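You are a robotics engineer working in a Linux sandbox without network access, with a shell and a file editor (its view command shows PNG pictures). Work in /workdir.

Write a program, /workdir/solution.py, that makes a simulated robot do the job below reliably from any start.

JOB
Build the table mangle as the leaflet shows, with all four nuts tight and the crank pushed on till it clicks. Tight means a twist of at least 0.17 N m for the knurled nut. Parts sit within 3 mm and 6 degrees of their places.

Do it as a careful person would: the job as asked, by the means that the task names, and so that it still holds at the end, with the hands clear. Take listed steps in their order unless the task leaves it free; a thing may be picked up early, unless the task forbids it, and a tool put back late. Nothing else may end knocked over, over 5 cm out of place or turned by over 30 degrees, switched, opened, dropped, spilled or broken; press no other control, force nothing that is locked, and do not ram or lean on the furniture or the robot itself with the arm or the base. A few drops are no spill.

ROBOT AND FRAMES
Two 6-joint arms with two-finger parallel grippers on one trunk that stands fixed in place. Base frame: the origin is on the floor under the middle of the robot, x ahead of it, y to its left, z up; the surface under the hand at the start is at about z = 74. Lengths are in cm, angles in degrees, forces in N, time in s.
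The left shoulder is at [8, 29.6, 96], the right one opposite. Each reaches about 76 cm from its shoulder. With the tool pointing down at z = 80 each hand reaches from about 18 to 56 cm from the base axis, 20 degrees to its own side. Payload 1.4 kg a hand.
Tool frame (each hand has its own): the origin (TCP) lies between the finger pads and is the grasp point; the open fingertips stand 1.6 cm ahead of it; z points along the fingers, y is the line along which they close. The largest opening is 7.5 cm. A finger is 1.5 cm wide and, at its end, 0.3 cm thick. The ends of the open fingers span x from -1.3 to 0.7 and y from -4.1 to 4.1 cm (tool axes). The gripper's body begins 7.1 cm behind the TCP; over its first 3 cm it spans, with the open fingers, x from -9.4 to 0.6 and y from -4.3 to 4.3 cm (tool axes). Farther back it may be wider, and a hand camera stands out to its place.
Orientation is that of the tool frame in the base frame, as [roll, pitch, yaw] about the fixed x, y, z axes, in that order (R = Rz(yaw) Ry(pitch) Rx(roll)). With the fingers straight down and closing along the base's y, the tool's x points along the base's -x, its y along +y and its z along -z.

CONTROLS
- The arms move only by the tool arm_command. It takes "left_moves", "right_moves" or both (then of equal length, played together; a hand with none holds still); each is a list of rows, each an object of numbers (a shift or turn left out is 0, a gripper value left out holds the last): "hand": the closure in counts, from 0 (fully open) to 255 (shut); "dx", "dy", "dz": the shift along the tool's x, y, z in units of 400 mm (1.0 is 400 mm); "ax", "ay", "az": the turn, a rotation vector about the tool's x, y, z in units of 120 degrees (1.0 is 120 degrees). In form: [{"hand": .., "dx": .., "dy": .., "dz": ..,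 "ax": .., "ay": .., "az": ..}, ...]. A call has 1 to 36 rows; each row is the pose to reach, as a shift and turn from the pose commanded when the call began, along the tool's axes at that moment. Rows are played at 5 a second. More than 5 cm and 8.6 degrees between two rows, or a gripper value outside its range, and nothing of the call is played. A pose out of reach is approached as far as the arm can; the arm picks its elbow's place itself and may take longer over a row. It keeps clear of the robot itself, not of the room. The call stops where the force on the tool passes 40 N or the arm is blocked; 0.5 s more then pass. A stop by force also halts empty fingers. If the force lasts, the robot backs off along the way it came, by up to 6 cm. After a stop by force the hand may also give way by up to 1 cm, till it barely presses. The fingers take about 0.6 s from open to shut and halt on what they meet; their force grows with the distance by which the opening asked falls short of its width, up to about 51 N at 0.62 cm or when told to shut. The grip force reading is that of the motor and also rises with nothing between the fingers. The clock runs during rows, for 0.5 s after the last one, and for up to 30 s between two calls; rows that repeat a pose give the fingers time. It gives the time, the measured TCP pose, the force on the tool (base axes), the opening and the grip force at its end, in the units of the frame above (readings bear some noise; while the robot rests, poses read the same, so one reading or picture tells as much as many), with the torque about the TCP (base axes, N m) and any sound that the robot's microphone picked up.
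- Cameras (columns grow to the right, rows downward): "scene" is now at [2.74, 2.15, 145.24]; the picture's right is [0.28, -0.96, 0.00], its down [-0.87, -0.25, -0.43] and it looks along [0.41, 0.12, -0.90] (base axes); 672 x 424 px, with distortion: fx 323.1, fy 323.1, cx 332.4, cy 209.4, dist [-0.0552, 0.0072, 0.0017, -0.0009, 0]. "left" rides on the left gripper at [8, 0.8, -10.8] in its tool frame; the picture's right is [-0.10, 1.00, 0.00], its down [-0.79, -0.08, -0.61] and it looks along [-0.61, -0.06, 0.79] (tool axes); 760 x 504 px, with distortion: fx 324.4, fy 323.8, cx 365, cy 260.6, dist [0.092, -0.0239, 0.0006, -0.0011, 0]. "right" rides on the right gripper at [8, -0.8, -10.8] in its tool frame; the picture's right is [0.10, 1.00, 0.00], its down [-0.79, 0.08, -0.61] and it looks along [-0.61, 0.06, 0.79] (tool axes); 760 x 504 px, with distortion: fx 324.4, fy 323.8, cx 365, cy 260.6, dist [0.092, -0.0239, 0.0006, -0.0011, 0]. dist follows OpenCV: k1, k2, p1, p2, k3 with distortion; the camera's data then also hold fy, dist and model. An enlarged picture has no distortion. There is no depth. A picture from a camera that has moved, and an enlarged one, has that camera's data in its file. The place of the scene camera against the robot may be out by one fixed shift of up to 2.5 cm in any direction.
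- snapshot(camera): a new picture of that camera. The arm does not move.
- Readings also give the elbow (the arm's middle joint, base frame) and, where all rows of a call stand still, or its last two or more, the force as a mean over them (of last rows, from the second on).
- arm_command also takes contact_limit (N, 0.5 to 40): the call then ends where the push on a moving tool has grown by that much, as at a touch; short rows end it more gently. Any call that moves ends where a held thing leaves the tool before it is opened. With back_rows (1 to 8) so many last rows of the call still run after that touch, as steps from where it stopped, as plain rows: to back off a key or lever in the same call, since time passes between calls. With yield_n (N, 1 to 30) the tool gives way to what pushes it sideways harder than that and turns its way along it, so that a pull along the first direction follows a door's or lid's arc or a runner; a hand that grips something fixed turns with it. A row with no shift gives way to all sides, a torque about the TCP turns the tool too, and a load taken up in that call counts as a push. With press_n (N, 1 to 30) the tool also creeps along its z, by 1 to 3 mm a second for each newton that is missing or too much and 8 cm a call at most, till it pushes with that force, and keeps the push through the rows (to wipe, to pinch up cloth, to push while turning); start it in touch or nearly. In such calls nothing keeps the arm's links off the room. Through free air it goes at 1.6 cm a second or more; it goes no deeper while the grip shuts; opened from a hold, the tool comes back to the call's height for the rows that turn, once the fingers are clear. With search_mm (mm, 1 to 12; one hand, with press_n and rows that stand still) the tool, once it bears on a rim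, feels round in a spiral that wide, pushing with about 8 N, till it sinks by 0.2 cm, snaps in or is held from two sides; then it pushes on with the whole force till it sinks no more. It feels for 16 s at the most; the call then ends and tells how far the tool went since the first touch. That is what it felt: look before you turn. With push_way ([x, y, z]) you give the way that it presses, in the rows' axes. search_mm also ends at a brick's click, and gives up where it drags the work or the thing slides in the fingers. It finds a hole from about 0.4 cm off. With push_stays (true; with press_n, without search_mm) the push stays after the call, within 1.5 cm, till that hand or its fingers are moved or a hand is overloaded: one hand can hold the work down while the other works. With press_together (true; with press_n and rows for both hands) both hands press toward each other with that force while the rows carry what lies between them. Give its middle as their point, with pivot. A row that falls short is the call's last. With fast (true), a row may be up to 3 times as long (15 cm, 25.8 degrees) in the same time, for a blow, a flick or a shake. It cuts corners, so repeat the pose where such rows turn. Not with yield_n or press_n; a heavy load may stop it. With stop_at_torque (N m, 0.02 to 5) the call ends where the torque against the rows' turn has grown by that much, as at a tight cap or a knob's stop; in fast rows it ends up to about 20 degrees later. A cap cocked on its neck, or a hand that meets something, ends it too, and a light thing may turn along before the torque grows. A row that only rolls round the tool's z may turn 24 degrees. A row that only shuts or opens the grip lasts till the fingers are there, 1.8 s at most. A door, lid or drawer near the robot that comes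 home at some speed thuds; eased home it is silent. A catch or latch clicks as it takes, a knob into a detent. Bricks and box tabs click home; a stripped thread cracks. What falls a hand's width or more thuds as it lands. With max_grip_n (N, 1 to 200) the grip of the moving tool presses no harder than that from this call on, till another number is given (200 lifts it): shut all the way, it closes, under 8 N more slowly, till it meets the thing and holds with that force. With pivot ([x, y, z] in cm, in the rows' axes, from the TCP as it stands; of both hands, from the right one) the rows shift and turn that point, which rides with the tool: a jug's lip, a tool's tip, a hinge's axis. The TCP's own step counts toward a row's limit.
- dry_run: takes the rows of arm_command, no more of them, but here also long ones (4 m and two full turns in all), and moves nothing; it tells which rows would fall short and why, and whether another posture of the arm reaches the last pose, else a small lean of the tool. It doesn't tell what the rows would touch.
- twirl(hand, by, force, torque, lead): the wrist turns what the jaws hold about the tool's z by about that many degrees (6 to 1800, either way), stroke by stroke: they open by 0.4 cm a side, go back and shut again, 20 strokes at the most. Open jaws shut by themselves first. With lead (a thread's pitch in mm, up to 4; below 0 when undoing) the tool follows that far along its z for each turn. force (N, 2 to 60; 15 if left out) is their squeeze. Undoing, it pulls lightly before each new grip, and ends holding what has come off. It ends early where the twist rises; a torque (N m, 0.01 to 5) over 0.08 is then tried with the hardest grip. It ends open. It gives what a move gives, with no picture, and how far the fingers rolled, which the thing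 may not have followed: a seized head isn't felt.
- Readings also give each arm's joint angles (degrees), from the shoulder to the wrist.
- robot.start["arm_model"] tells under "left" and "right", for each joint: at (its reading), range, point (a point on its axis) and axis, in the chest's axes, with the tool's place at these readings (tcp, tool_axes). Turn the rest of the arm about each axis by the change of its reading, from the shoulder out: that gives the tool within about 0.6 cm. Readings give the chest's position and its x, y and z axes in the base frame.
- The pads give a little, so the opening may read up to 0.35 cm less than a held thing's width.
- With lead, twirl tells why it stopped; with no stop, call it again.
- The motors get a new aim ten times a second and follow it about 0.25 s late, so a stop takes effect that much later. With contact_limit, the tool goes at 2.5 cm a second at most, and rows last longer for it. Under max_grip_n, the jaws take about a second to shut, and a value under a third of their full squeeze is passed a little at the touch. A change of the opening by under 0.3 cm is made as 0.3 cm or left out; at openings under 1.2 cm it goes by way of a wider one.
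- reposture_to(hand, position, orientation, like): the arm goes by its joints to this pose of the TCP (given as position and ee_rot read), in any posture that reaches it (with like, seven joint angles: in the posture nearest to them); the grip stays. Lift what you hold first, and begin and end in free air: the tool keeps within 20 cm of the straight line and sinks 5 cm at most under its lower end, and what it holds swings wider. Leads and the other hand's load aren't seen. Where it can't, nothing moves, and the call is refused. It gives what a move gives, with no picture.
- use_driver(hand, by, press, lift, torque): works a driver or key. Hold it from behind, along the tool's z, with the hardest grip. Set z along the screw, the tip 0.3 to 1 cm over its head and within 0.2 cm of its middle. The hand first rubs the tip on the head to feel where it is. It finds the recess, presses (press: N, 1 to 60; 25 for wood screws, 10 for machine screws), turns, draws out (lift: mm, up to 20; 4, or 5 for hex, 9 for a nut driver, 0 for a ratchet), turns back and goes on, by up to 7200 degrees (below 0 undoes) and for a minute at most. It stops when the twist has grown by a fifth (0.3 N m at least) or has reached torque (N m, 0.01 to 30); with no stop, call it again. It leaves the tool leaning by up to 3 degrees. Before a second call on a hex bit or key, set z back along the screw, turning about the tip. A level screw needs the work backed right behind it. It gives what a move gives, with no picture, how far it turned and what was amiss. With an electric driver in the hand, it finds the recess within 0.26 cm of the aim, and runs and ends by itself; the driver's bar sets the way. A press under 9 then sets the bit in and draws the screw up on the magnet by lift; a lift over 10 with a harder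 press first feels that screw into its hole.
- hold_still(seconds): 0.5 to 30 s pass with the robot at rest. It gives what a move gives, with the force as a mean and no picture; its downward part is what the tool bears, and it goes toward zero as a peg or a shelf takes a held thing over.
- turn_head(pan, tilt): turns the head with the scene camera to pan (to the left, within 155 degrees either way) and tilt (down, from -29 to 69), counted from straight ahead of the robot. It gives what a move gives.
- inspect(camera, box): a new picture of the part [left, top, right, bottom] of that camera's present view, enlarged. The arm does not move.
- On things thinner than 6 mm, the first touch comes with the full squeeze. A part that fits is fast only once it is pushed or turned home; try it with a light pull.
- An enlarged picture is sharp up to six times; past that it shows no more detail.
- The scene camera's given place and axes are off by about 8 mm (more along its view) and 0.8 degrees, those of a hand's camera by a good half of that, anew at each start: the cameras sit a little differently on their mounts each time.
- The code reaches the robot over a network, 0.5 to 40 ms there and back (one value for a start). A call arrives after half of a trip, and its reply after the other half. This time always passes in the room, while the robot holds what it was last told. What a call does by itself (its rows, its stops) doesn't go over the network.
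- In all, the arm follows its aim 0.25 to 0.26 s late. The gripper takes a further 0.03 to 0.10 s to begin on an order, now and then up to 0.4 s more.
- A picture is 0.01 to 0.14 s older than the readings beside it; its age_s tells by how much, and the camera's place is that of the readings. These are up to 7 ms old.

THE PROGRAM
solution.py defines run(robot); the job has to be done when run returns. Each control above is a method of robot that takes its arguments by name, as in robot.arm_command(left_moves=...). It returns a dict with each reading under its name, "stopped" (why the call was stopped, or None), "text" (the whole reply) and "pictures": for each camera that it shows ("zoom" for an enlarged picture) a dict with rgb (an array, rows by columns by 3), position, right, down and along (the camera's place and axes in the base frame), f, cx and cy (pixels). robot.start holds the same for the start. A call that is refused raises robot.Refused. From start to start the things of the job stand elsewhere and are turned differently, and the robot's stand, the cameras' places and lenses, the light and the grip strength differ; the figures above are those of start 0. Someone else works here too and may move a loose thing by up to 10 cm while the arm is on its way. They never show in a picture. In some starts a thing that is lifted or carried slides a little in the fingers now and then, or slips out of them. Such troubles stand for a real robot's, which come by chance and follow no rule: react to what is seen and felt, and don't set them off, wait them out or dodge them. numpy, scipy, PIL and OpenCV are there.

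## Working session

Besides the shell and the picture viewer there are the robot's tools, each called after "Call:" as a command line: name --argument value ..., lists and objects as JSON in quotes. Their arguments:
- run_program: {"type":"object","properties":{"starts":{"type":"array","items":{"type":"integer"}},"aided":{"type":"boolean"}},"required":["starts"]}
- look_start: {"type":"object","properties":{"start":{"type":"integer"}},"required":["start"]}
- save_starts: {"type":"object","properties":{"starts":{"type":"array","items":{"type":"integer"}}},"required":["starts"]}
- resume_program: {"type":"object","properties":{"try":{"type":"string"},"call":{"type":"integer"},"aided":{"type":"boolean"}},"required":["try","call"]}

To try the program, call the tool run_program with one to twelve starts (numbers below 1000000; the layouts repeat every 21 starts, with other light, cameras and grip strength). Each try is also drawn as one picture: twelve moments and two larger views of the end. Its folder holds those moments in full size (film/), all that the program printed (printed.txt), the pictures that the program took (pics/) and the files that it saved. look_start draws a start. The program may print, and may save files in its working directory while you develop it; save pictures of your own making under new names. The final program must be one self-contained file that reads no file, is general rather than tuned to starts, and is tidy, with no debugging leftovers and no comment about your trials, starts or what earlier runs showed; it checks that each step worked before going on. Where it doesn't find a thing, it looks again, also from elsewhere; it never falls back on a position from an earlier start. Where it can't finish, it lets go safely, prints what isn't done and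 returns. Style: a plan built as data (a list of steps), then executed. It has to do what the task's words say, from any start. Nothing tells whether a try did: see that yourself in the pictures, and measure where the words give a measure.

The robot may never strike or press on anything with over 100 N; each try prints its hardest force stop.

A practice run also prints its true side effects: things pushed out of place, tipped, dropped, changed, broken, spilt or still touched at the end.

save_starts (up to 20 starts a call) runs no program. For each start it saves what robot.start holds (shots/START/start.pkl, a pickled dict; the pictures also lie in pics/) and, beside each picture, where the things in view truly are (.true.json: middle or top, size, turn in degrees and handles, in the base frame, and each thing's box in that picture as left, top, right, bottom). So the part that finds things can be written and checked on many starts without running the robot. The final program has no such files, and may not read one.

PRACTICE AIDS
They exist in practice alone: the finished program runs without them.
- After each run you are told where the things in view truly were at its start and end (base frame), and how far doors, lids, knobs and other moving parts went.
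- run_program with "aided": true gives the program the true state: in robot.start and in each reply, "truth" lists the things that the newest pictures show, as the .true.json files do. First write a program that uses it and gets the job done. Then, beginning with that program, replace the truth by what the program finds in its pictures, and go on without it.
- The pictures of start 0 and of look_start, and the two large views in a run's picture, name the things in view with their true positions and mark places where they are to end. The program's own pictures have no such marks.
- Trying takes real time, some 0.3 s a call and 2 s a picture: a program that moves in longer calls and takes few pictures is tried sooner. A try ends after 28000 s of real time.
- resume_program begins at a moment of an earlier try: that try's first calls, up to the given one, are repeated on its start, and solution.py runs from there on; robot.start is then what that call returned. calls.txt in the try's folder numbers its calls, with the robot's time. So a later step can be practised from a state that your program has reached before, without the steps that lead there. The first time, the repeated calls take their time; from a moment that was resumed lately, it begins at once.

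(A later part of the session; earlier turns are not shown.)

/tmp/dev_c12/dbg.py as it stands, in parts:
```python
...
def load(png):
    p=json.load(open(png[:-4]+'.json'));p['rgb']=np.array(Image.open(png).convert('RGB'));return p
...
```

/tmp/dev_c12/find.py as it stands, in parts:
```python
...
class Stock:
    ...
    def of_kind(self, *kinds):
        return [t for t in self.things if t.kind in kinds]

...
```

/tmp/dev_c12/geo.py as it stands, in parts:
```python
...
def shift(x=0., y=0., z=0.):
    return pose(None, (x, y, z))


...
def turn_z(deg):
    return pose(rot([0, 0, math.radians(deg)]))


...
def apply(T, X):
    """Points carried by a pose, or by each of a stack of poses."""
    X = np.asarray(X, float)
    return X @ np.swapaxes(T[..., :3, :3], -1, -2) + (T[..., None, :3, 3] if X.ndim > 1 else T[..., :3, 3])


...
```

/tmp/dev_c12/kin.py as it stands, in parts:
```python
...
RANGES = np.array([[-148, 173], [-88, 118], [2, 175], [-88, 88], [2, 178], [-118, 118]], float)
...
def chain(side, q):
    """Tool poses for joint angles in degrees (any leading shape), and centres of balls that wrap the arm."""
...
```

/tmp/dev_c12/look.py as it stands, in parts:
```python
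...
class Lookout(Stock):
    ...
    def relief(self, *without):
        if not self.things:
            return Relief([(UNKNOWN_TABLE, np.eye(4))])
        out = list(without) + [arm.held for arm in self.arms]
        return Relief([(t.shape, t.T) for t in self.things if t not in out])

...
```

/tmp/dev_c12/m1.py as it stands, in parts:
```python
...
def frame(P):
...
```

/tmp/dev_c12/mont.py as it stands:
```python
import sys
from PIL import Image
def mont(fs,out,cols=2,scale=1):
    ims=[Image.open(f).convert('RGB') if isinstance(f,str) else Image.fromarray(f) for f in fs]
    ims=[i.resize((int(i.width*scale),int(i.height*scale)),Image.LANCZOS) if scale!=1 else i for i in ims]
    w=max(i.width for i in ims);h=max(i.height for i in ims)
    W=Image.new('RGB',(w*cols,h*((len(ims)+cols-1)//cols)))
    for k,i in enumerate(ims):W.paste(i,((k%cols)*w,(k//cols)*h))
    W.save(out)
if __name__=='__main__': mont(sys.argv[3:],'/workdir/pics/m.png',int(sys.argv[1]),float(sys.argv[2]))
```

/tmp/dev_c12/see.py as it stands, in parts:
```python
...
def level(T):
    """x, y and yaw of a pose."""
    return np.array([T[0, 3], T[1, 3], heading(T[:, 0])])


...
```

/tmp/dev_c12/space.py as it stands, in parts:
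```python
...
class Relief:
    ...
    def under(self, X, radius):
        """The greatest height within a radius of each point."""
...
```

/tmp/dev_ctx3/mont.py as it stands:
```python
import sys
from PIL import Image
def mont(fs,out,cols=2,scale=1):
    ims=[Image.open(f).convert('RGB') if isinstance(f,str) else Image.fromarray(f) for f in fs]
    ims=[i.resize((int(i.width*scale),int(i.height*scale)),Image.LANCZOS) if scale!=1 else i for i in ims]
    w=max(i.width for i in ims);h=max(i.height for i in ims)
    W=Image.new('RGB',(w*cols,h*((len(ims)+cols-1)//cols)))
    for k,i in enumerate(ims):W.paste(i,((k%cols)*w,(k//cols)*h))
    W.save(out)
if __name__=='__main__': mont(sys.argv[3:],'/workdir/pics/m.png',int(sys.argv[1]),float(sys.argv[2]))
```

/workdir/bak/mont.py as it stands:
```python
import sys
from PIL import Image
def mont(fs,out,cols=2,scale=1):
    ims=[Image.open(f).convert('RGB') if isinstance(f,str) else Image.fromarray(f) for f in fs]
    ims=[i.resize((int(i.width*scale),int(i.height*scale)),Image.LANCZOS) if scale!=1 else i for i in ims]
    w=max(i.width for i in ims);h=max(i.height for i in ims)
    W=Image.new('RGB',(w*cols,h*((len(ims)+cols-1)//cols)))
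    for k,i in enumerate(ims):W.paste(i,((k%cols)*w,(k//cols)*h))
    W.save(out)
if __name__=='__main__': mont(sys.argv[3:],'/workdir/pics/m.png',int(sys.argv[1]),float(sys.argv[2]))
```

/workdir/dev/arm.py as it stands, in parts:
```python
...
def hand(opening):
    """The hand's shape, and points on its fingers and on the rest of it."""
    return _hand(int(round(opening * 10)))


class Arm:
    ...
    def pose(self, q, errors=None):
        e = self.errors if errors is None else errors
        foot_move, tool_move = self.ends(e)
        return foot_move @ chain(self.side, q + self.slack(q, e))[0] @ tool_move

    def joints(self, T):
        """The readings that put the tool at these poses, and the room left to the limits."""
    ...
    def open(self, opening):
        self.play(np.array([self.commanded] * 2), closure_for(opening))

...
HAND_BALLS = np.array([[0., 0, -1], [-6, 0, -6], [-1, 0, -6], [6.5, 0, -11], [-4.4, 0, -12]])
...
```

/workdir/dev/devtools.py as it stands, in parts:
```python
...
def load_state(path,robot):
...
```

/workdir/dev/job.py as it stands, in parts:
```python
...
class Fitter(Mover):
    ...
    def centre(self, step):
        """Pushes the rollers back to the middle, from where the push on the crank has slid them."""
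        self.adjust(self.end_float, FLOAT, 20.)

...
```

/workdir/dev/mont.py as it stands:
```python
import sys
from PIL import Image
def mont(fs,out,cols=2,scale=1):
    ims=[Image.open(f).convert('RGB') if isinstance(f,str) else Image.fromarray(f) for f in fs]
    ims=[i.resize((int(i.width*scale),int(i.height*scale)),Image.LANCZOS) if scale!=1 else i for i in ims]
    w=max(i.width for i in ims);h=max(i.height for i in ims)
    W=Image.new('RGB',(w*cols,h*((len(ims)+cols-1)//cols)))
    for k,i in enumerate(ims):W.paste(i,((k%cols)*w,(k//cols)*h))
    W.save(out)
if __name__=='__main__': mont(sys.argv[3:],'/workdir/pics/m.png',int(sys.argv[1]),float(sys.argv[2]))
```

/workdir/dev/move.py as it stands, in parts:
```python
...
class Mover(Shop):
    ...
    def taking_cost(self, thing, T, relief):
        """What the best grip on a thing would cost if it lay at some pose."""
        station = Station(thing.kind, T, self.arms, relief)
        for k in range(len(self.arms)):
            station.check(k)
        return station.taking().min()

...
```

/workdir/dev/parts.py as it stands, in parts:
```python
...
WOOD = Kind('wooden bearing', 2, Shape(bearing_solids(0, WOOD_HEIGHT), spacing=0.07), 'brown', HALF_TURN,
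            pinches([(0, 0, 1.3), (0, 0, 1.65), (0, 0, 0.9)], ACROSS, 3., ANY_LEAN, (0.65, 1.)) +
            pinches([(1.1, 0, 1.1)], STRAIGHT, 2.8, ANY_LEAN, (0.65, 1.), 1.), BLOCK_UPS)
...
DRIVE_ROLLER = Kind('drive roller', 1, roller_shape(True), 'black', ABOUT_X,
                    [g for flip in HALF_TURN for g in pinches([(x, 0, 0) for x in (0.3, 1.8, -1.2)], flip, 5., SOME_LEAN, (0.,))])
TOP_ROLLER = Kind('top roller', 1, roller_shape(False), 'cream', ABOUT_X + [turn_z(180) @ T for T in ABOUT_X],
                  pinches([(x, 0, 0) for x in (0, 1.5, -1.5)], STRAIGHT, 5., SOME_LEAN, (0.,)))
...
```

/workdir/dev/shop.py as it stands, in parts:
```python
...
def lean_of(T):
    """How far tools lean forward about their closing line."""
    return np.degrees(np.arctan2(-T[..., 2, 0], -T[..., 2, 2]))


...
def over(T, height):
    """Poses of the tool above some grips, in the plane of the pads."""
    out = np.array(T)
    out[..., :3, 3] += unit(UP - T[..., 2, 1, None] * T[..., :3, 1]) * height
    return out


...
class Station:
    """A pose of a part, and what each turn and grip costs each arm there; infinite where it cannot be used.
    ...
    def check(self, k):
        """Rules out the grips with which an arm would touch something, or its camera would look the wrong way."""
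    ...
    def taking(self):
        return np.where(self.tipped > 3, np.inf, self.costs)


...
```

```bash
cd /workdir; W=150 ./L 044_start27 300 345 ' (sided|room|rest|side|missing|small|frame) ' | head -70; ls runs/044_start27 | head -30; cat dev/devtools.py | sed -n 1,126p
```

```text
c300 fitted wood .67 [.03 -.08 .12 .11 -.12 -.19] #73
c300 verify .67 (0.12 .09 .25)
c301   TRUE wood [12.56 -.11 6.70] -180 tilt 0 [5.60 7.80]
c302 STATE 2 t=630 real=983
c302 STEP 3 fit wood
c302 nudge wood .44 right [3.62 -13.52 0] [-.68 2.56 1.23] [.03 -.14 -.99]
c305 refine wood 0 [0 0 0] 0 #74
c305 confirm wood 0 0
c309 nudged [4.14 -15.63 -.53] [0 0 .50]
c312 small
c312 TROUBLE no grip is to be had on the wood
c329 legs wood 2 14.23 right leans -30 -30 [18.65 -30.18 75.10] [32.00 -4.00 74.00]
c329 TROUBLE no free way for the right arm
c329 legs wood 2 18.58 right leans -30 -30 [18.65 -30.18 75.10] [32.00 -2.00 74.00]
c329 TROUBLE no free way for the right arm
c329 legs wood 2 24.26 right leans -15.00 -15.00 [18.65 -30.18 75.10] [41.00 -1.00 74.00]
c329 TROUBLE no free way for the right arm
c329 legs wood 2 26.57 right leans -30 -30 [18.65 -30.18 75.10] [40 2.00 74.00]
c329 TROUBLE no free way for the right arm
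c329 legs wood 2 30.42 right leans -30 -30 [18.65 -30.18 75.10] [41.00 -1.00 74.00]
c329 TROUBLE no free way for the right arm
c329 legs wood 2 36.20 right leans -15.00 -15.00 [18.65 -30.18 75.10] [29.00 11.00 74.00]
c329 TROUBLE no free way for the right arm
c329 legs wood 2 38.96 right leans -30 -30 [18.65 -30.18 75.10] [33.00 1.00 74.00]
c329 TROUBLE no free way for the right arm
c329 legs wood 2 44.37 right leans -30 -30 [18.65 -30.18 75.10] [33.00 -15.00 74.00]
c329 TROUBLE no free way for the right arm
c329 FAILED 3 no free way for the right arm
c329 Traceback (most recent call last):
  File "solution.py", line 3220, in run
    try: f(robot)
         ~^^^^^^^
  File "solution.py", line 3271, in run
    do_steps(shop,robot,range(len(PLAN)),9)
    ~~~~~~~~^^^^^^^^^^^^^^^^^^^^^^^^^^^^^^^
  File "solution.py", line 3257, in do_steps
    try: shop.persist(getattr(shop,PLAN[i].action),PLAN[i],tries=tries)
         ~~~~~~~~~~~~^^^^^^^^^^^^^^^^^^^^^^^^^^^^^^^^^^^^^^^^^^^^^^^^^^
  File "solution.py", line 3106, in persist
    raise Trouble(last)
<run_path>.Trouble: no free way for the right arm

c329 END real=1067
calls.txt
dbg
film
film.png
log.txt
pics
printed.txt
rec.pkl
solution.py
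state_0.pkl
state_1.pkl
state_2.pkl
state_map.pkl
from job import *
import pickle,time,os,traceback,io,json
np.set_printoptions(precision=2,suppress=True,linewidth=200)
UNITS=np.array([1,1,1,57.3,57.3,57.3])
DEV=dict(log=None,n=0,calls=0,t0=time.time(),robot=None)
def overlay(view,items):
    img=view.rgb.copy()
    for sh,T in items:
        t=Trace(view,sh,T,.1,in_sight(view,sh,T,(),700))
        for u,c in zip(t.uv,t.contour): cv2.circle(img,tuple(int(a) for a in np.round(u*16)),10,(0,255,0) if c else (0,255,255),-1,cv2.LINE_AA,4)
    return img
def trace(*a,view=None,items=()):
    if DEV['log'] is None: DEV['log']=open('log.txt','w');os.makedirs('dbg',exist_ok=True)
    def f(x):
        if isinstance(x,(float,np.floating)): return '%.2f'%x
        if isinstance(x,tuple): return '('+' '.join(map(f,x))+')'
        if isinstance(x,np.ndarray) and x.ndim==1: return '['+' '.join('%.2f'%v for v in x)+']'
        return str(x)
    s='c%d %s'%(DEV['calls'],' '.join(map(f,a)))
    if view is not None:
        DEV['n']+=1;s+=' #%d'%DEV['n'];cv2.imwrite('dbg/%03d.jpg'%DEV['n'],overlay(view,items)[...,::-1],[1,85])
        pickle.dump(dict(call=getattr(view,'call',None),T=view.T,f=view.f,c=view.c,tool=getattr(view,'tool',None),width=getattr(view,'width',None),items=[T for _,T in items],text=s),open('dbg/%03d.pkl'%DEV['n'],'wb'))
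    print(s,file=DEV['log'],flush=True)
class Counted:
    def __init__(s,r): s._r=r;s.start=r.start;s.Refused=r.Refused;s.truth={}
    def __getattr__(s,name):
        f=getattr(s._r,name)
        def g(**k):
            r=f(**k);DEV['calls']+=1;s.last=r
            if r.get('truth'): s.truth=r['truth']
            if r.get('stopped') or name in('twirl',) or any(w in r.get('text','') for w in('sound','click','thud','crack','heard','short','reach','clear','itself')): trace('REPLY',name,{a:b for a,b in k.items() if 'moves' not in a},' | '.join(l for l in r['text'].split('\n') if not l.startswith(('left_','right_','chest','head','truth','left joints','right joints')))[:600])
            return r
        return g
_look=Arm.look
def _look2(self,*a,**k):
    v=_look(self,*a,**k);v.call=DEV['calls'];v.width=self.opening;return v
Arm.look=_look2
NAMES={'mangle frame':FRAME,'coil spring':SPRING,'wide peg board':PEG_BOARD,**{k.name:k for k in PARTS}}
def from_truth(t):
    k=NAMES[t['name']];c=np.array(t['centre'])
    R=turn_z(t['yaw']-90) if 'roller' in k.name else turn_z(t['yaw'])
    return Thing(k,shift(*c)@R@shift(*-k.shape.centre))
class _P(pickle.Pickler):
    def persistent_id(s,o):
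        if isinstance(o,Kind): return ('kind',o.name)
        if isinstance(o,Counted): return ('robot',0)
        if isinstance(o,Shape):
            for k in PARTS+FIXTURES:
                if k.shape is o: return ('shape',k.name)
        if isinstance(o,type) and o.__module__==Shop.__module__: return ('class',o.__name__)
        if isinstance(o,dict) and 'pictures' in o and 'text' in o: return ('reply',0)
def save_state(shop,tag):
    shop.left.take_reply(shop.robot.hold_still(seconds=0.5))
    with open('state_%s.pkl'%tag,'wb') as f:
        _P(f).dump((DEV['calls'],shop))
    trace('STATE',tag,'t=%.0f'%shop.left.reply['t'],'real=%.0f'%(time.time()-DEV['t0']))
def load_state(path,robot):
    class U(pickle.Unpickler):
        def persistent_load(s,p):
            K={k.name:k for k in PARTS+FIXTURES}
            return {'kind':lambda:K[p[1]],'shape':lambda:K[p[1]].shape,'robot':lambda:robot,'class':lambda:globals()[p[1]],'reply':lambda:robot.start}[p[0]]()
    DEV['calls'],shop=U(open('/workdir/runs/'+path,'rb')).load();shop.__class__=Fitter;DEV['shop']=shop
    shop.dropped=getattr(shop,'dropped',False);shop.frame_in_scene=getattr(shop,'frame_in_scene',np.eye(4))
    for a in shop.arms: a.shunned=getattr(a,'shunned',[]);a.clicked=getattr(a,'clicked',False);a.measured=reading_pose(robot.start,a.side) if a.side+'_position' in robot.start else a.measured
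    if len(shop.left.errors)!=len(ERROR_MEAN):
        for a in shop.arms: a.errors=ERROR_MEAN*ERROR_SIGNS[a.side]
        shop.carry(fit_errors(shop.arms,shop.sightings))
    return shop
def upright(shop):
    for t in shop.of_kind(WOOD):
        if t.T[2,2]<-.5: t.T=t.T@TURNED_OVER
REC=[]
_play=Arm.play
def _play2(self,commands,*a,**k):
    r=_play(self,commands,*a,**k)
    REC.append((DEV['calls'],self.side,np.array(commands[-1]),self.measured,np.array(self['wrist_force']),np.array(self['torque']),self['width'],r))
    return r
Arm.play=_play2
def guarded(f):
    def run(robot):
        robot=Counted(robot)
        try: f(robot)
        except Exception: trace(traceback.format_exc())
        pickle.dump(REC,open('rec.pkl','wb'));trace('END real=%.0f'%(time.time()-DEV['t0']))
    return run
def dbg_view(run,n):
    import glob
    d=glob.glob('/workdir/runs/%03d_*'%run)[0];m=pickle.load(open(d+'/dbg/%03d.pkl'%n,'rb'))
    js=[(f,json.load(open(f))) for f in sorted(glob.glob(d+'/pics/*_zoom.json'))]
    ref=cv2.imread(d+'/dbg/%03d.jpg'%n).astype(float)
    c=[(np.abs(cv2.imread(f[:-4]+'png')-ref).mean(),f,j) for f,j in js if abs(j['f']-m['f'])<.6 and abs(j['cx']-m['c'][0])<.6 and abs(j['cy']-m['c'][1])<.6]
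    _,f,j=min(c,key=lambda x:x[0]);v=View(dict(j,rgb=cv2.imread(f[:-4]+'png')[...,::-1]),m['T'])
    v.tool,v.items,v.width,v.file=m['tool'],m['items'],m['width'],f
    if v.tool is not None: v.cover=[(hand(v.width)[0],v.tool,.12)]
    return v
def truth(robot,*names,fresh=True):
    t=robot.snapshot(camera='scene')['truth'] if fresh else robot.truth;F=[x for x in t if x['name']=='mangle frame'][0];c=np.array(F['centre'])-(0,0,10.7)
    yaw=F['yaw'] if 'shop' not in DEV or abs(wrap(F['yaw']-level(DEV['shop'].frame.T)[2]))<90 else F['yaw']+180
    for x in t:
        if any(n in x['name'] for n in names):
            p=apply(turn_z(-yaw),np.array(x['centre'])-c)
            if abs(p[1])<11 and abs(p[0])<26: trace('  TRUE',x['name'],p,wrap(x['yaw']-yaw),'tilt',x.get('tilt'),np.array(x.get('foot_top_z',[74,74]))-74)
def frame_truth(shop,T):
    if not shop.robot.truth: return []
    F=[x for x in shop.robot.snapshot(camera='scene')['truth'] if x['name']=='mangle frame'][0];c=apply(T,FRAME.shape.centre)
    return ['TRUE',np.array(F['centre'])-c,(F['yaw']-level(T)[2]+90)%180-90,'tilt',F.get('tilt')]
_gauge=Fitter.gauge
def _gauge2(self,arm,first):
    _gauge(self,arm,first);t=self.robot.truth;th=arm.held
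    F=[x for x in t if x['name']=='mangle frame'] if t else []
    c=[x for x in t if NAMES.get(x['name']) is th.kind] if F else []
    if c:
        F=F[0];yaw=F['yaw']+180*(abs(wrap(F['yaw']-level(self.frame.T)[2]))>90);mine=apply(inv(self.frame.T),th.centre)
        e=min([mine-apply(turn_z(-yaw),np.array(x['centre'])-F['centre']+(0,0,10.7)) for x in c],key=np.linalg.norm);trace('  ERR',th.kind.name,e,'tilt',np.degrees(np.arccos(abs(th.T[2,2]))),[x.get('tilt') for x in c])
Fitter.gauge=_gauge2
def do_steps(shop,robot,steps,tries=4):
    for i in steps:
        trace('STEP',i,PLAN[i].action,PLAN[i].kind.name)
        try: shop.persist(getattr(shop,PLAN[i].action),PLAN[i],tries=tries)
        except Exception as e:
            trace('FAILED',i,traceback.format_exc() if not isinstance(e,Trouble) else e)
            try: shop.recover(e)
            except Exception: trace(traceback.format_exc())
            if i<6: raise
        if robot.truth and i: truth(robot,PLAN[i].kind.name,*['roller','crank']*(i>20))
        save_state(shop,str(i))
```

```bash
cd /workdir/dev; cat > u1.py <<'E'
import builtins
from h1 import *
class R: start={}
def st(path):
    shop=load_state(path,R)
    for a in shop.arms: a.reply={a.side+'_width':7.5}
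    return shop
def rec(run):
    return pickle.load(open('/workdir/runs/'+run+'/rec.pkl','rb'))
def why(arm,q,relief,opening=7.5,margin=0.):
    T,balls=arm.pose(q),chain(arm.side,q)[1];_,fp,bp=hand(opening)
    def sl(X,r,ab=None): return float((X[...,2]-(r if ab is None else ab)-relief.under(X,r)).min())
    mine=np.concatenate([balls,apply(T,HAND_BALLS)],-2)
    return dict(f=sl(apply(T,fp),.1+margin),b=sl(balls,4.2+min(margin,1)),h=sl(apply(T,bp),.35+margin+min(margin,.25),.3+margin),lim=np.minimum(q-RANGES[:,0],RANGES[:,1]-q).min(),shy=np.linalg.norm(mine[:,None]-arm.other.balls(),axis=-1).min())
E
cat > u2.py <<'E'
from u1 import *
shop=st('044_start27/state_2.pkl');r=rec('044_start27')
for x in r[-12:]: print(x[0],x[1],x[2][:3,3],x[3][:3,3],x[3][:3,2],x[-1])
for a in shop.arms:
    x=[x for x in r if x[1]==a.side][-1];a.commanded,a.measured=x[2],x[3]
a=shop.right;w=[t for t in shop.of_kind(WOOD) if t.place is None][0]
print(w.T,[(t.kind.name,t.centre) for t in shop.things if t.centre[1]<-5])
print(a.q,why(a,a.q,shop.relief()))
E
python3 u2.py; cd ..; W=150 ./L 044_start27 309 329 ' (sided|room|rest|side|frame) ' | head -20; cat dev/kin.py | head -106
```

```text
291 left [41.75 15.42 91.1 ] [41.73 15.5  91.22] [ 0.22  0.01 -0.97] None
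292 left [41.75 15.41 89.47] [41.76 15.43 89.53] [ 0.22  0.   -0.97] None
296 left [41.75 15.41 89.47] [41.74 15.46 89.49] [ 0.22  0.01 -0.98] None
297 left [41.73 15.43 92.48] [41.78 15.46 92.3 ] [ 0.22  0.01 -0.98] None
303 right [ 18.61 -18.76  79.99] [ 18.57 -18.92  79.97] [ 0.02 -0.15 -0.99] None
306 right [ 18.6  -18.75  78.48] [ 18.56 -18.74  78.45] [ 0.02 -0.15 -0.99] None
308 right [ 18.59 -18.75  76.98] [ 18.59 -18.63  76.96] [ 0.02 -0.15 -0.99] None
309 right [ 22.67 -34.44  76.35] [ 22.64 -34.52  76.42] [ 0.02 -0.16 -0.99] None
310 right [ 22.67 -34.52  81.45] [ 22.66 -34.48  81.39] [ 0.02 -0.16 -0.99] None
311 right [ 22.67 -34.52  81.45] [ 22.67 -34.43  81.41] [ 0.02 -0.16 -0.99] None
315 left [ -1.3   47.47 101.23] [ -1.22  47.54 101.28] [-0.07  0.08 -0.99] None
317 right [ -2.82 -48.98 101.29] [ -2.77 -49.02 101.44] [-0.09 -0.13 -0.99] None
[[ -0.05  -0.02   1.    18.15]
 [ -0.1   -0.99  -0.03 -21.41]
 [  0.99  -0.11   0.05  75.77]
 [  0.     0.     0.     1.  ]] [('leaflet', array([73.01, -9.56, 87.06])), ('feed board', array([ 38.88, -19.26,  74.57])), ('feed board', array([47.05, -9.12, 74.57])), ('peg board', array([23.5 , -7.12, 74.46])), ('knurled nut', array([ 21.9 , -16.29,  75.71])), ('knurled nut', array([ 27.37, -30.54,  74.8 ])), ('brass bearing', array([29.01, -9.45, 76.83])), ('wooden bearing', array([ 19.24, -21.44,  75.83]))]
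[-113.99  -11.5   106.16   76.62   91.77    3.07] {'f': 25.496481175098268, 'b': 9.850706184184858, 'h': 24.645918373422845, 'lim': np.float64(11.382381365046967), 'shy': np.float64(53.40999448104175)}
c309 nudged [4.14 -15.63 -.53] [0 0 .50]
c312 small
c312 missing wood #75
c312 TROUBLE no grip is to be had on the wood
c329 small woo .50
c329 missing #76
c329 legs wood 2 14.23 right leans -30 -30 [18.65 -30.18 75.10] [32.00 -4.00 74.00]
c329 TROUBLE no free way for the right arm
c329 legs wood 2 18.58 right leans -30 -30 [18.65 -30.18 75.10] [32.00 -2.00 74.00]
c329 TROUBLE no free way for the right arm
c329 legs wood 2 24.26 right leans -15.00 -15.00 [18.65 -30.18 75.10] [41.00 -1.00 74.00]
c329 TROUBLE no free way for the right arm
c329 legs wood 2 26.57 right leans -30 -30 [18.65 -30.18 75.10] [40 2.00 74.00]
c329 TROUBLE no free way for the right arm
c329 legs wood 2 30.42 right leans -30 -30 [18.65 -30.18 75.10] [41.00 -1.00 74.00]
c329 TROUBLE no free way for the right arm
c329 legs wood 2 36.20 right leans -15.00 -15.00 [18.65 -30.18 75.10] [29.00 11.00 74.00]
c329 TROUBLE no free way for the right arm
c329 legs wood 2 38.96 right leans -30 -30 [18.65 -30.18 75.10] [33.00 1.00 74.00]
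c329 TROUBLE no free way for the right arm
from geo import *

# ---------------------------------------------------------------- the arms

SIDES = {'left': 1, 'right': -1}
RANGES = np.array([[-148, 173], [-88, 118], [2, 175], [-88, 88], [2, 178], [-118, 118]], float)
UPPER_ARM, FOREARM, WRIST = 26.4, math.hypot(24.5, 6), 7.4
TOOL_DOWN = pose(np.diag([-1., 1, -1]))
FULL_OPENING, TIP = 7.5, 1.55
# Cross sections of a finger: z, back edge x, inner and outer y counted from the pad.
FINGER = [(1.47, -0.1, 0, 0.2), (1.45, -0.39, 0, 0.25), (0.6, -1.19, 0, 0.39), (-0.4, -2.04, 0, 0.58),
          (-1.4, -2.87, 0, 0.81), (-2.2, -3.66, 0.1, 1.12), (-3.1, -4.5, 0.15, 1.52), (-4.2, -5.91, 0.25, 1.98),
          (-5.1, -8.2, 0.29, 2.34)]
FINGER_FRONT = 0.64


def foot(side):
    """Where the arm's first axis stands, at the shoulder's height."""
    return np.array([6., 30 * SIDES[side], 96])


def tool(yaw=0., lean=0., roll=0., at=(0, 0, 0)):
    """Tool pose: fingers down, leaned forward about the closing line, rolled sideways, then yawed."""
    return shift(*at) @ turn_z(yaw) @ turn_y(-lean) @ turn_x(roll) @ TOOL_DOWN


def spin(axis, angle):
    R = np.zeros(np.shape(angle) + (3, 3))
    i, j = (axis + 1) % 3, (axis + 2) % 3
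    R[..., axis, axis] = 1
    R[..., i, i] = R[..., j, j] = np.cos(angle)
    R[..., j, i] = np.sin(angle)
    R[..., i, j] = -R[..., j, i]
    return R


def chain(side, q):
    """Tool poses for joint angles in degrees (any leading shape), and centres of balls that wrap the arm."""
    s, a = SIDES[side], np.radians(q)
    base = spin(2, -s * a[..., 0])
    upper = base @ spin(1, a[..., 1])
    fore = upper @ spin(1, a[..., 2])
    wrist = fore @ spin(1, a[..., 3])
    R = wrist @ spin(0, -s * a[..., 4]) @ spin(1, a[..., 5]) @ np.array([[1., 0, 0], [0, 0, -s], [0, s, 0]])
    elbow = foot(side) + 2 * base[..., 0] + UPPER_ARM * upper[..., 2]
    fourth = elbow + fore @ np.array([-6, 0, 24.5])
    fifth = fourth + WRIST * wrist[..., 2]
    T = np.zeros(R.shape[:-2] + (4, 4))
    T[..., :3, :3], T[..., :3, 3], T[..., 3, 3] = R, fifth + R @ np.array([4.4, 0, 16.63]), 1
    balls = [elbow, fourth, fifth, fifth - 3.5 * wrist[..., 0], fifth - 7 * wrist[..., 0]]
    balls += [elbow + fore @ np.array([-6, 0, k]) for k in (6., 12., 18.)] + [elbow - 9 * upper[..., 2]]
    return T, np.stack(balls, -2)


def solve_joints(side, T):
    """Joint angles for tool poses (any leading shape), and the room left to the nearest limit in degrees."""
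    s = SIDES[side]
    x, z = T[..., :3, 0], T[..., :3, 2]
    wrist = T[..., :3, 3] - 16.63 * z - 4.4 * x - foot(side)
    azimuth = np.arctan2(wrist[..., 1], wrist[..., 0])
    out = np.stack([np.cos(azimuth), np.sin(azimuth), 0 * azimuth], -1)
    across = np.stack([-np.sin(azimuth), np.cos(azimuth), 0 * azimuth], -1)
    pitch = np.arctan2((z * out).sum(-1), z[..., 2])
    r = np.hypot(wrist[..., 0], wrist[..., 1]) - 2 - WRIST * np.sin(pitch)
    h = wrist[..., 2] - WRIST * np.cos(pitch)
    span = np.hypot(r, h)
    bend = np.arccos(np.clip((span ** 2 - UPPER_ARM ** 2 - FOREARM ** 2) / (2 * UPPER_ARM * FOREARM), -1, 1))
    q2 = np.arctan2(r, h) - np.arctan2(FOREARM * np.sin(bend), UPPER_ARM + FOREARM * np.cos(bend))
    q3 = bend + math.atan2(6, 24.5)
    x0 = out * np.cos(pitch)[..., None] - np.sin(pitch)[..., None] * (0, 0, 1)
    q6 = -s * np.arctan2((np.cross(x0, x) * z).sum(-1), (x0 * x).sum(-1))
    q5 = np.arccos(np.clip(-s * (z * across).sum(-1), -1, 1))
    q = wrap(np.degrees(np.stack([-s * azimuth, q2, q3, pitch - q2 - q3, q5, q6], -1)))
    room = np.minimum(q - RANGES[:, 0], RANGES[:, 1] - q).min(-1)
    return q, np.minimum(room, 8 * (UPPER_ARM + FOREARM - span))


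def fingers(opening):
    solids = []
    for s in (1, -1):
        cuts = [section(rectangle(back, FINGER_FRONT, s * (opening / 2 + inner), s * (opening / 2 + outer)), 2, z)
                for z, back, inner, outer in FINGER]
        solids += [Solid(a, b, 'finger') for a, b in zip(cuts, cuts[1:])]
        solids.append(box(-9.4, 0.64, s * (opening / 2 + 0.3), s * (opening / 2 + 2.5), -6.6, -5.1, 'finger', False))
    solids.append(box(-9.4, 0.64, -4.3, 4.3, -8.6, -6.4, drawn=False))
    return solids


def skin(solids, spacing):
    """Points that cover the surfaces of some solids."""
    points = []
    for solid in solids:
        a, b = np.split(solid.corners, 2)
        size = [np.linalg.norm(d, axis=-1).max() for d in (b - a, np.roll(solid.corners, 1, 0)[1:len(a)] - a[1:],
                                                           np.diff(b, axis=0))]
        for t in np.linspace(0, 1, math.ceil(size[0] / spacing) + 1):
            rim = a + t * (b - a)
            inward = np.linalg.norm(rim - rim.mean(0), axis=1).max()
            for k in np.linspace(1, 0, math.ceil(inward / spacing) + 1) if t in (0, 1) else [1]:
                loop = rim.mean(0) + k * (rim - rim.mean(0))
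                u = np.linspace(0, 1, math.ceil(2 * k * max(size[1:]) / spacing) + 1)[:, None, None]
                points.append((loop + u * (np.roll(loop, 1, 0) - loop)).reshape(-1, 3))
    points = np.vstack(points)
    cells = np.round(points / spacing).astype(int)
    outermost = np.argsort(-np.linalg.norm(points - points.mean(0), axis=1))
    return points[outermost[np.unique(cells[outermost], axis=0, return_index=True)[1]]]
```

```bash
cd /workdir/dev; cat >> u2.py <<'E'
w.T=shift(18.65,-30.18,75.1)@pose(w.T)@shift(*-w.shape.centre)
for yaw in (0,45,90,135):
  w.T=shift(18.65,-30.18,75.1)@turn_z(yaw)@shift(*-w.shape.centre)
  s=Station(WOOD,w.T,shop.arms,shop.relief(w));s.check(1)
  c=s.taking()[1]
  for t,g in zip(*np.nonzero(np.isfinite(c))):
    T=over(w.T@WOOD.turns[t]@WOOD.grips[g],6);q,room=a.joints(T)
    print(yaw,t,g,round(c[t,g],1),q,room,why(a,q,shop.relief(),7.5),why(a,q,shop.relief(),4.6)['f'])
E
python3 u2.py | tail -12 | cut -c1-260; cd ..; rm -f pics/m.png; cd dev; python3 mont.py 2 0.6 ../runs/044_start27/dbg/075.jpg ../runs/044_start27/dbg/076.jpg
```

```text
90 1 69 4.7 [ -0.35   7.4  140.67  47.59  90.77   2.  ] 34.333320960639526 {'f': 7.0273300776157015, 'b': 10.055124262533667, 'h': 9.499690153907054, 'lim': np.float64(34.333320960639526), 'shy': np.float64(56.565060409626895)} 7.027331761029544
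90 1 115 2.2 [ -0.28  25.05 129.86  55.84  90.84   2.1 ] 32.15970308776911 {'f': 6.24028481837604, 'b': 10.982571436277468, 'h': 7.7377127117760836, 'lim': np.float64(32.15970308776911), 'shy': np.float64(57.69272295567659)} 6.240286021417091
90 1 117 5.2 [ -0.35   8.86 141.34  45.46  90.76   2.  ] 33.66098699882539 {'f': 6.277330109406236, 'b': 9.992578028059356, 'h': 8.74969026385233, 'lim': np.float64(33.66098699882539), 'shy': np.float64(56.61885838138707)} 6.2773317929621015
135 1 18 2.5 [ 22.01  20.99 135.74  51.92 101.86 -17.94] 36.07534169741363 {'f': -4.662816501163206, 'b': 9.04561973013287, 'h': 7.528849135372667, 'lim': np.float64(36.07534169741363), 'shy': np.float64(52.01019558812507)} 6.3371754864920575
135 1 19 2.7 [ 22.18  20.63 135.19  52.86 101.78 -17.79] 35.13508579655942 {'f': -4.359707666407559, 'b': 9.084297708836417, 'h': 7.831545966503654, 'lim': np.float64(35.13508579655942), 'shy': np.float64(51.94652371349188)} 6.640284340433496
135 1 66 2.7 [ 22.01  20.28 135.57  52.8  101.86 -17.94] 35.19689112498318 {'f': -4.312816587015391, 'b': 9.121710091344013, 'h': 7.8788491012733175, 'lim': np.float64(35.19689112498318), 'shy': np.float64(52.009096437160544)} 6.687175412956336
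135 1 67 2.9 [ 22.17  19.93 135.01  53.74 101.78 -17.79] 34.25991192199927 {'f': -4.00970775149564, 'b': 9.15778799054766, 'h': 8.181545935612363, 'lim': np.float64(34.25991192199927), 'shy': np.float64(51.94760384058058)} 6.990284268126132
135 1 115 3.0 [ 22.18  21.44 135.38  51.87 101.78 -17.79] 36.13222885282677 {'f': -4.759707565947792, 'b': 8.996049568938247, 'h': 7.431546007471212, 'lim': np.float64(36.13222885282677), 'shy': np.float64(51.94843252360801)} 6.240284426810248
135 1 162 3.0 [-23.57  23.16 132.97  52.8   80.29  21.24] 35.204330264559566 {'f': -4.347822430014332, 'b': 8.797692451265817, 'h': 8.230468996537951, 'lim': np.float64(35.204330264559566), 'shy': np.float64(61.07867359078895)} 6.137177801775451
135 1 163 2.1 [-23.71  22.82 132.41  53.71  80.37  21.11] 34.28881232441641 {'f': -4.044713613224275, 'b': 8.837860219549356, 'h': 8.533577819292944, 'lim': np.float64(34.28881232441641), 'shy': np.float64(61.04490077529111)} 6.44028662128693
135 1 164 2.0 [-19.82   7.48 143.29  43.45  84.48  26.81] 31.71470603298542 {'f': -4.594154383437726, 'b': 10.051794184578853, 'h': 8.611622149480738, 'lim': np.float64(31.71470603298542), 'shy': np.float64(58.35296863483755)} 6.139261901953645
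135 1 165 1.1 [-19.92   6.96 142.79  44.48  84.51  26.71] 32.20679279570902 {'f': -4.256080385017029, 'b': 10.07194851296326, 'h': 8.949696136100115, 'lim': np.float64(32.20679279570902), 'shy': np.float64(58.2661123540301)} 6.477335908895796
```

View /workdir/pics/m.png

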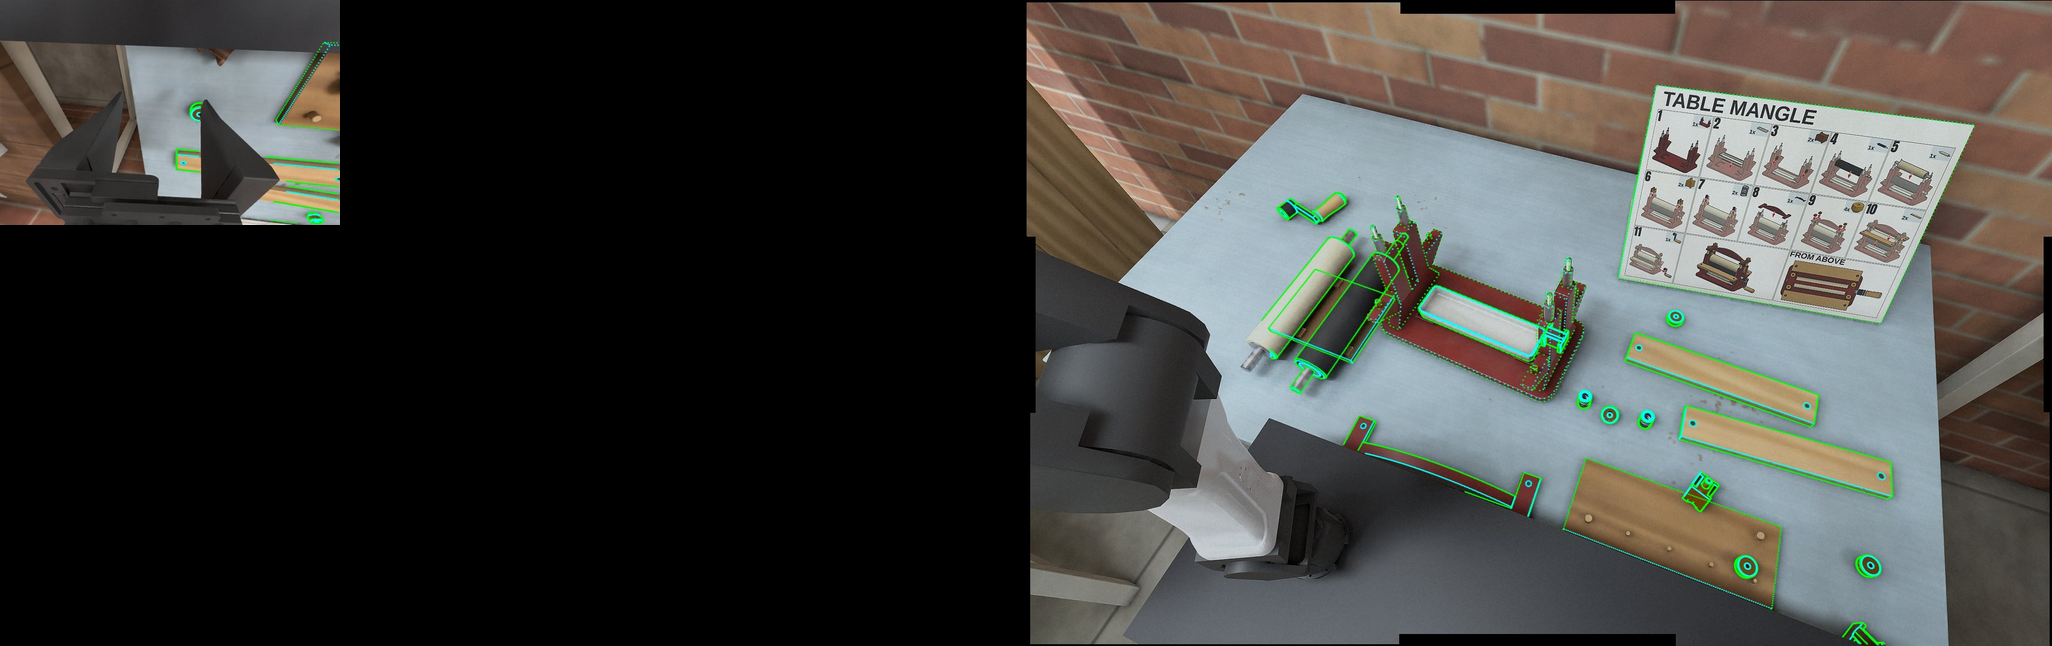

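```bash
cd /workdir; W=150 ./L 044_start23 200 700 ' (sided|room|rest|side|missing|small|frame|refine|lower|held|align|ERR) ' | head -90
```

```text
c203 drag -16.28 -.49 [15.80 3.60 -.20] [-.16 .37 -.28] 2.00 [-.37 .10 -.06] [-.43 .62 .70] TRUE [-.07 -.06 .08] -.12 tilt 0
c206 drag -15.61 .02 [18.70 4.90 0] [-.41 .45 -.26] 2.02 [.18 .57 -.04] [.05 .10 1.19] TRUE [.43 .45 .09] -.18 tilt 0
c209 drag -15.18 .66 [18.30 6.20 -.10] [-.57 .61 -.21] 2.05 [.33 1.10 -.03] [.76 .16 2.22] TRUE [.77 1.01 .09] .65 tilt 0
c211 drag -14.77 1.45 [18.50 7.60 .60] [-.80 .66 -.17] 2.05 [.37 1.47 -.03] [1.30 .20 3.05] TRUE [.86 1.43 .09] 1.39 tilt 0
c213 drag -14.36 2.34 [14.10 7.70 -.30] [-.81 .42 -.13] 2.08 [.18 1.69 -.02] [1.56 .39 4.07] TRUE [.91 1.80 .09] 2.06 tilt 0
c215 drag -13.89 3.30 [13.80 9.40 -.40] [-1.13 .67 -.27] 2.08 [.10 1.87 -.03] [1.73 .68 4.56] TRUE [.92 1.99 .09] 1.68 tilt 0
c217 drag -13.44 4.25 [13.80 7.90 0] [-1.13 .41 -.29] 2.08 [.09 1.92 -.03] [1.65 .55 4.92] TRUE [1.01 2.02 .09] 2.27 tilt 0
c219 drag -13.06 5.17 [13.50 9.00 0] [-1.12 .44 -.30] 2.08 [-.02 1.99 .02] [1.65 .52 5.08] TRUE [.98 1.97 .09] 2.87 tilt 0
c221 drag -12.72 5.98 [13.00 6.20 0] [-1.00 .44 -.27] 2.08 [-.01 1.94 .07] [1.85 .54 4.72] TRUE [1.04 1.75 .09] 2.50 tilt 0
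c223 drag -12.48 6.68 [13.10 5.10 .30] [-1.01 .29 -.21] 2.05 [-.03 1.73 .07] [1.74 .37 4.19] TRUE [1.11 1.45 .09] 2.18 tilt 0
c225 drag -12.33 7.26 [13.70 3.80 .30] [-1.02 .20 -.28] 2.02 [-.08 1.36 .11] [1.26 .14 3.55] TRUE [1.20 1.09 .09] 1.94 tilt 0
c232 dragged [1.19 1.63 2.07] TRUE [.11 -.20 -.20] -.21 tilt 0
c232 ways .46 0
c232 way [] []
c232 crank end [42.19 38.70 86.21] [2.40 20 20 .16] 42.56
c232 crank end [42.19 38.70 -93.79] [.30 20 .34 1.24] 21.88
c233 STATE 0 t=527 real=844
c233 STEP 1 fit drip pan
c233 nudge drip pan 2.28 left [-1.04 -3.86 0] [1.00 6.98 .82] [.48 .69 -.54]
c236 confirm drip pan .46 .89
c240 nudged [-1.37 -4.25 -.39] [.30 2.00 -1.30]
c241 TROUBLE no grip is to be had on the drip pan
c256 small
c256 nudge drip pan 1.91 left [-3.86 -1.04 0] [7.15 1.36 1.05] [.39 .56 -.73]
c260 confirm drip pan .61 .76
c264 nudged [-4.24 -1.29 -.61] [2.00 1.50 -1.70]
c265 TROUBLE no grip is to be had on the drip pan
c278 small
c278 nudge drip pan 1.63 left [-3.86 -1.04 0] [6.41 1.08 .81] [.34 .46 -.82]
c282 confirm drip pan .55 .94
c286 nudged [-4.30 -1.17 -.19] [.70 1.20 -.20]
c287 TROUBLE no grip is to be had on the drip pan
c300 small
c300 nudge drip pan 1.71 left [-1.04 -3.86 0] [1.85 8.74 .82] [.42 .68 -.59]
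c304 confirm drip pan .59 .66
c309 nudged [-1.21 -4.20 -.15] [1.70 3.10 -.30]
c310 TROUBLE no grip is to be had on the drip pan
c323 small
c323 nudge drip pan 1.63 left [-3.86 -1.04 0] [5.52 .28 1.31] [.29 .40 -.87]
c327 confirm drip pan .60 .94
c332 nudged [-4.43 -1.14 -.52] [2.20 1.80 -1.00]
c333 TROUBLE no grip is to be had on the drip pan
c346 small
c346 nudge drip pan 1.40 left [-1.04 -3.86 0] [1.37 8.41 .52] [.42 .66 -.62]
c350 confirm drip pan .60 .64
c354 nudged [-1.23 -4.31 .01] [1.50 3.00 -.70]
c355 TROUBLE no grip is to be had on the drip pan
c368 small
c368 legs drip pan 1 10.05 left leans 44.99 45.00 [35.85 81.15 74.99] [42.19 38.70 75.40]
c372 confirm drip pan .58 .47
c377 gripped drip pan 5.45 49.70 [-.03 -.12 .10 -.12 .04 .34]
c395 rocked [.34 -.26 .15 -.39 -1.80 .49] [-4.20 -1.10 9.70]
c397 in? [.14 -.29 .54 -.30 .57 .89]
c401 fitted drip pan .49 [0 -.13 .63 .18 .24 .46] #68
c401 verify .49 (0.68 .13 .55)
c405 fitted drip pan .50 [-.03 -.05 .91 .55 .32 .31] #71
c405 verify .50 (0.99 .07 .71)
c409 fitted drip pan .53 [.02 -.16 .67 -.64 .35 .56] #74
c409 verify .53 (0.76 .15 .91)
c409 TROUBLE the drip pan does not sit in its place
c409 legs drip pan 1 .71 left leans -.22 -.13 [42.56 38.52 77.05] [42.41 38.52 75.38]
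c417 gripped drip pan 5.50 49.70 [-.01 .02 -.05 .19 -.14 -.35]
c436 rocked [-.11 -.18 .04 -.03 .51 .27] [-3.30 -.60 4.30]
c438 in? [-.03 .02 .14 .04 -.23 .15]
c442 fitted drip pan .65 [-.02 -.04 0 .50 -.14 -.08] #97
c442 verify .65 (0.04 .05 .53)
c443   TRUE drip pan [0 0 2.40] 0 tilt 0 [1.40 3.40]
c444 STATE 1 t=837 real=1239
c444 STEP 2 fit wood
c444 legs wood 1 1.62 left leans -.01 .17 [34.74 -2.85 76.02] [41.62 26.14 87.30]
c448 confirm wood .44 1.00 wooden bearing .42 .05
c448 seat 2.20 2.71 11.33
c453 gripped wood 2.88 49.80 [0 -.03 -.05 .17 .28 -.15]
c475 in? [-.02 -.02 7.73 -.68 .02 -.34]
c480 fitted wood .68 [.01 -.04 .12 -.20 -.74 -1.26] #114
c480 verify .68 (0.14 .04 1.47)
c481   TRUE wood [12.43 .07 6.70] -180 tilt 0 [5.60 7.80]
c482 STATE 2 t=878 real=1301
c482 STEP 3 fit wood
c482 legs wood 2 10.27 right leans .01 0 [44.88 -20.34 75.10] [28.00 -16.00 74.00]
c486 confirm wood .61 1.00 wooden bearing .58 .02
c486 seat 2.20 5.48 13.82
c491 gripped wood 2.88 50.30 [-.10 -.03 -.05 .05 -.04 -.28]
c498 legs wood 1 2.73 left leans 15.00 14.93 [28.00 -16.00 75.10] [43.33 51.06 87.34]
c505 confirm wood .61 1.00 wooden bearing .57 .10
c505 seat 2.20 6.43 7.86
c510 gripped wood 2.88 50.20 [-.02 .05 .01 .13 .09 -.07]
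c533 in? [0 -.05 7.79 1.95 -.18 -.36]
c538 fitted wood .64 [.07 .01 .09 -.61 -1.18 -.95] #134
c538 verify .64 (0.14 .06 1.63)
```

View /workdir/runs/044_start23/dbg/001.jpg

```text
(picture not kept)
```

```bash
cd /workdir; W=170 ./L 044_start23 539 700 ' (sided|room|rest|side|missing|small|frame|lower|held|align|ERR) ' | head -40; cd dev; cat > u2.py <<'E'
from u1 import *
shop=st('044_start23/state_3.pkl')
t=shop.of_kind(DRIVE_ROLLER)[0];print(level(t.T),t.T[:3,0],t.centre,level(shop.of_kind(TOP_ROLLER)[0].T),level(shop.frame.T))
s=Station(t.kind,t.T,shop.arms,shop.relief(t));c=s.taking()[0];print(np.isfinite(c).sum());
a=shop.left
for tu,g in list(zip(*np.nonzero(np.isfinite(c))))[:12]:
    T=t.T@t.kind.turns[tu]@t.kind.grips[g];q,room=a.joints(T);print(round(lean_of(T)),round(T[2,1],2),room.round(1),{k:round(v,1) for k,v in why(a,q,shop.relief(t),6.6).items()})
s.check(0);print(np.isfinite(s.taking()[0]).sum())
shop=st('044_start23/state_map.pkl');print(level(shop.frame.T),level(shop.of_kind(DRIVE_ROLLER)[0].T));t=shop.of_kind(DRIVE_ROLLER)[0];print(shop.taking_cost(t,t.T,shop.relief(t)))
E
python3 u2.py
```

```text
c539   TRUE wood [12.43 .07 6.70] -180 tilt 0 [5.60 7.80]
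c539   TRUE wood [-12.53 -.07 6.70] -180 tilt 0 [5.60 7.80]
c540 STATE 3 t=961 real=1402
c540 STEP 4 fit drive roller
c540 TROUBLE the drive roller is out of reach
c555 small
c559 small
c562 small
c565 small
c568 small
c571 small
c574 small
c574 legs drive roller 2 10.47 left leans 19.91 20 [52.32 57.60 77.42] [55.00 37.60 76.50]
c577 refine drive roller .34 [.42 -.13 -.13] .58 #142
c577 confirm drive roller .25 .47
c577 TROUBLE the drive roller is no longer where it was
c590 small
c594 small
c597 small
c597 legs drive roller 2 11.18 left leans 24.97 25.00 [54.28 57.35 77.29] [55.00 37.60 76.50]
c600 refine drive roller .28 [-.68 .25 -.05] .52 #146
c600 confirm drive roller .24 .48
c600 TROUBLE the drive roller is no longer where it was
c613 small
c617 small
c620 small
c624 small
c628 small
c631 small
c634 small
c637 small
c641 small
c644 small
c644 TROUBLE no drive roller is to be seen
c660 small
c665 small
c668 small
c671 small
c675 small
c679 small
[43.   57.55 -0.19] [ 1. -0. -0.] [44.4  57.54 77.38] [43.11 66.33 -0.13] [ 42.37  38.74 -93.9 ]
145
0 0.0 15.6 {'f': -7.9, 'b': 4.9, 'h': 2.5, 'lim': np.float64(23.7), 'shy': np.float64(71.0)}
5 0.0 19.6 {'f': -8.7, 'b': 5.7, 'h': 1.6, 'lim': np.float64(32.4), 'shy': np.float64(70.4)}
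10 0.0 23.0 {'f': -8.8, 'b': 6.1, 'h': 7.9, 'lim': np.float64(40.4), 'shy': np.float64(69.9)}
15 0.0 25.9 {'f': -8.9, 'b': 6.4, 'h': 7.7, 'lim': np.float64(48.0), 'shy': np.float64(69.5)}
20 0.0 28.6 {'f': -11.0, 'b': 6.5, 'h': 4.0, 'lim': np.float64(55.4), 'shy': np.float64(69.2)}
25 0.0 31.1 {'f': -11.7, 'b': 1.8, 'h': 1.9, 'lim': np.float64(62.7), 'shy': np.float64(68.9)}
30 0.0 33.3 {'f': -11.9, 'b': 6.4, 'h': 4.4, 'lim': np.float64(69.4), 'shy': np.float64(68.7)}
35 0.0 35.4 {'f': -12.2, 'b': 12.0, 'h': 2.4, 'lim': np.float64(65.9), 'shy': np.float64(68.5)}
40 0.0 37.4 {'f': -12.2, 'b': 11.2, 'h': 5.1, 'lim': np.float64(62.4), 'shy': np.float64(68.4)}
45 0.0 39.1 {'f': -12.1, 'b': 11.2, 'h': 3.1, 'lim': np.float64(58.8), 'shy': np.float64(68.4)}
0 0.0 11.8 {'f': -7.9, 'b': 4.4, 'h': 8.0, 'lim': np.float64(19.0), 'shy': np.float64(71.4)}
5 0.0 16.8 {'f': -7.9, 'b': 5.3, 'h': 8.0, 'lim': np.float64(29.0), 'shy': np.float64(70.7)}
0
[56.57 41.48  7.72] [43.   57.55 -0.19]
0.0015310288422021852
```

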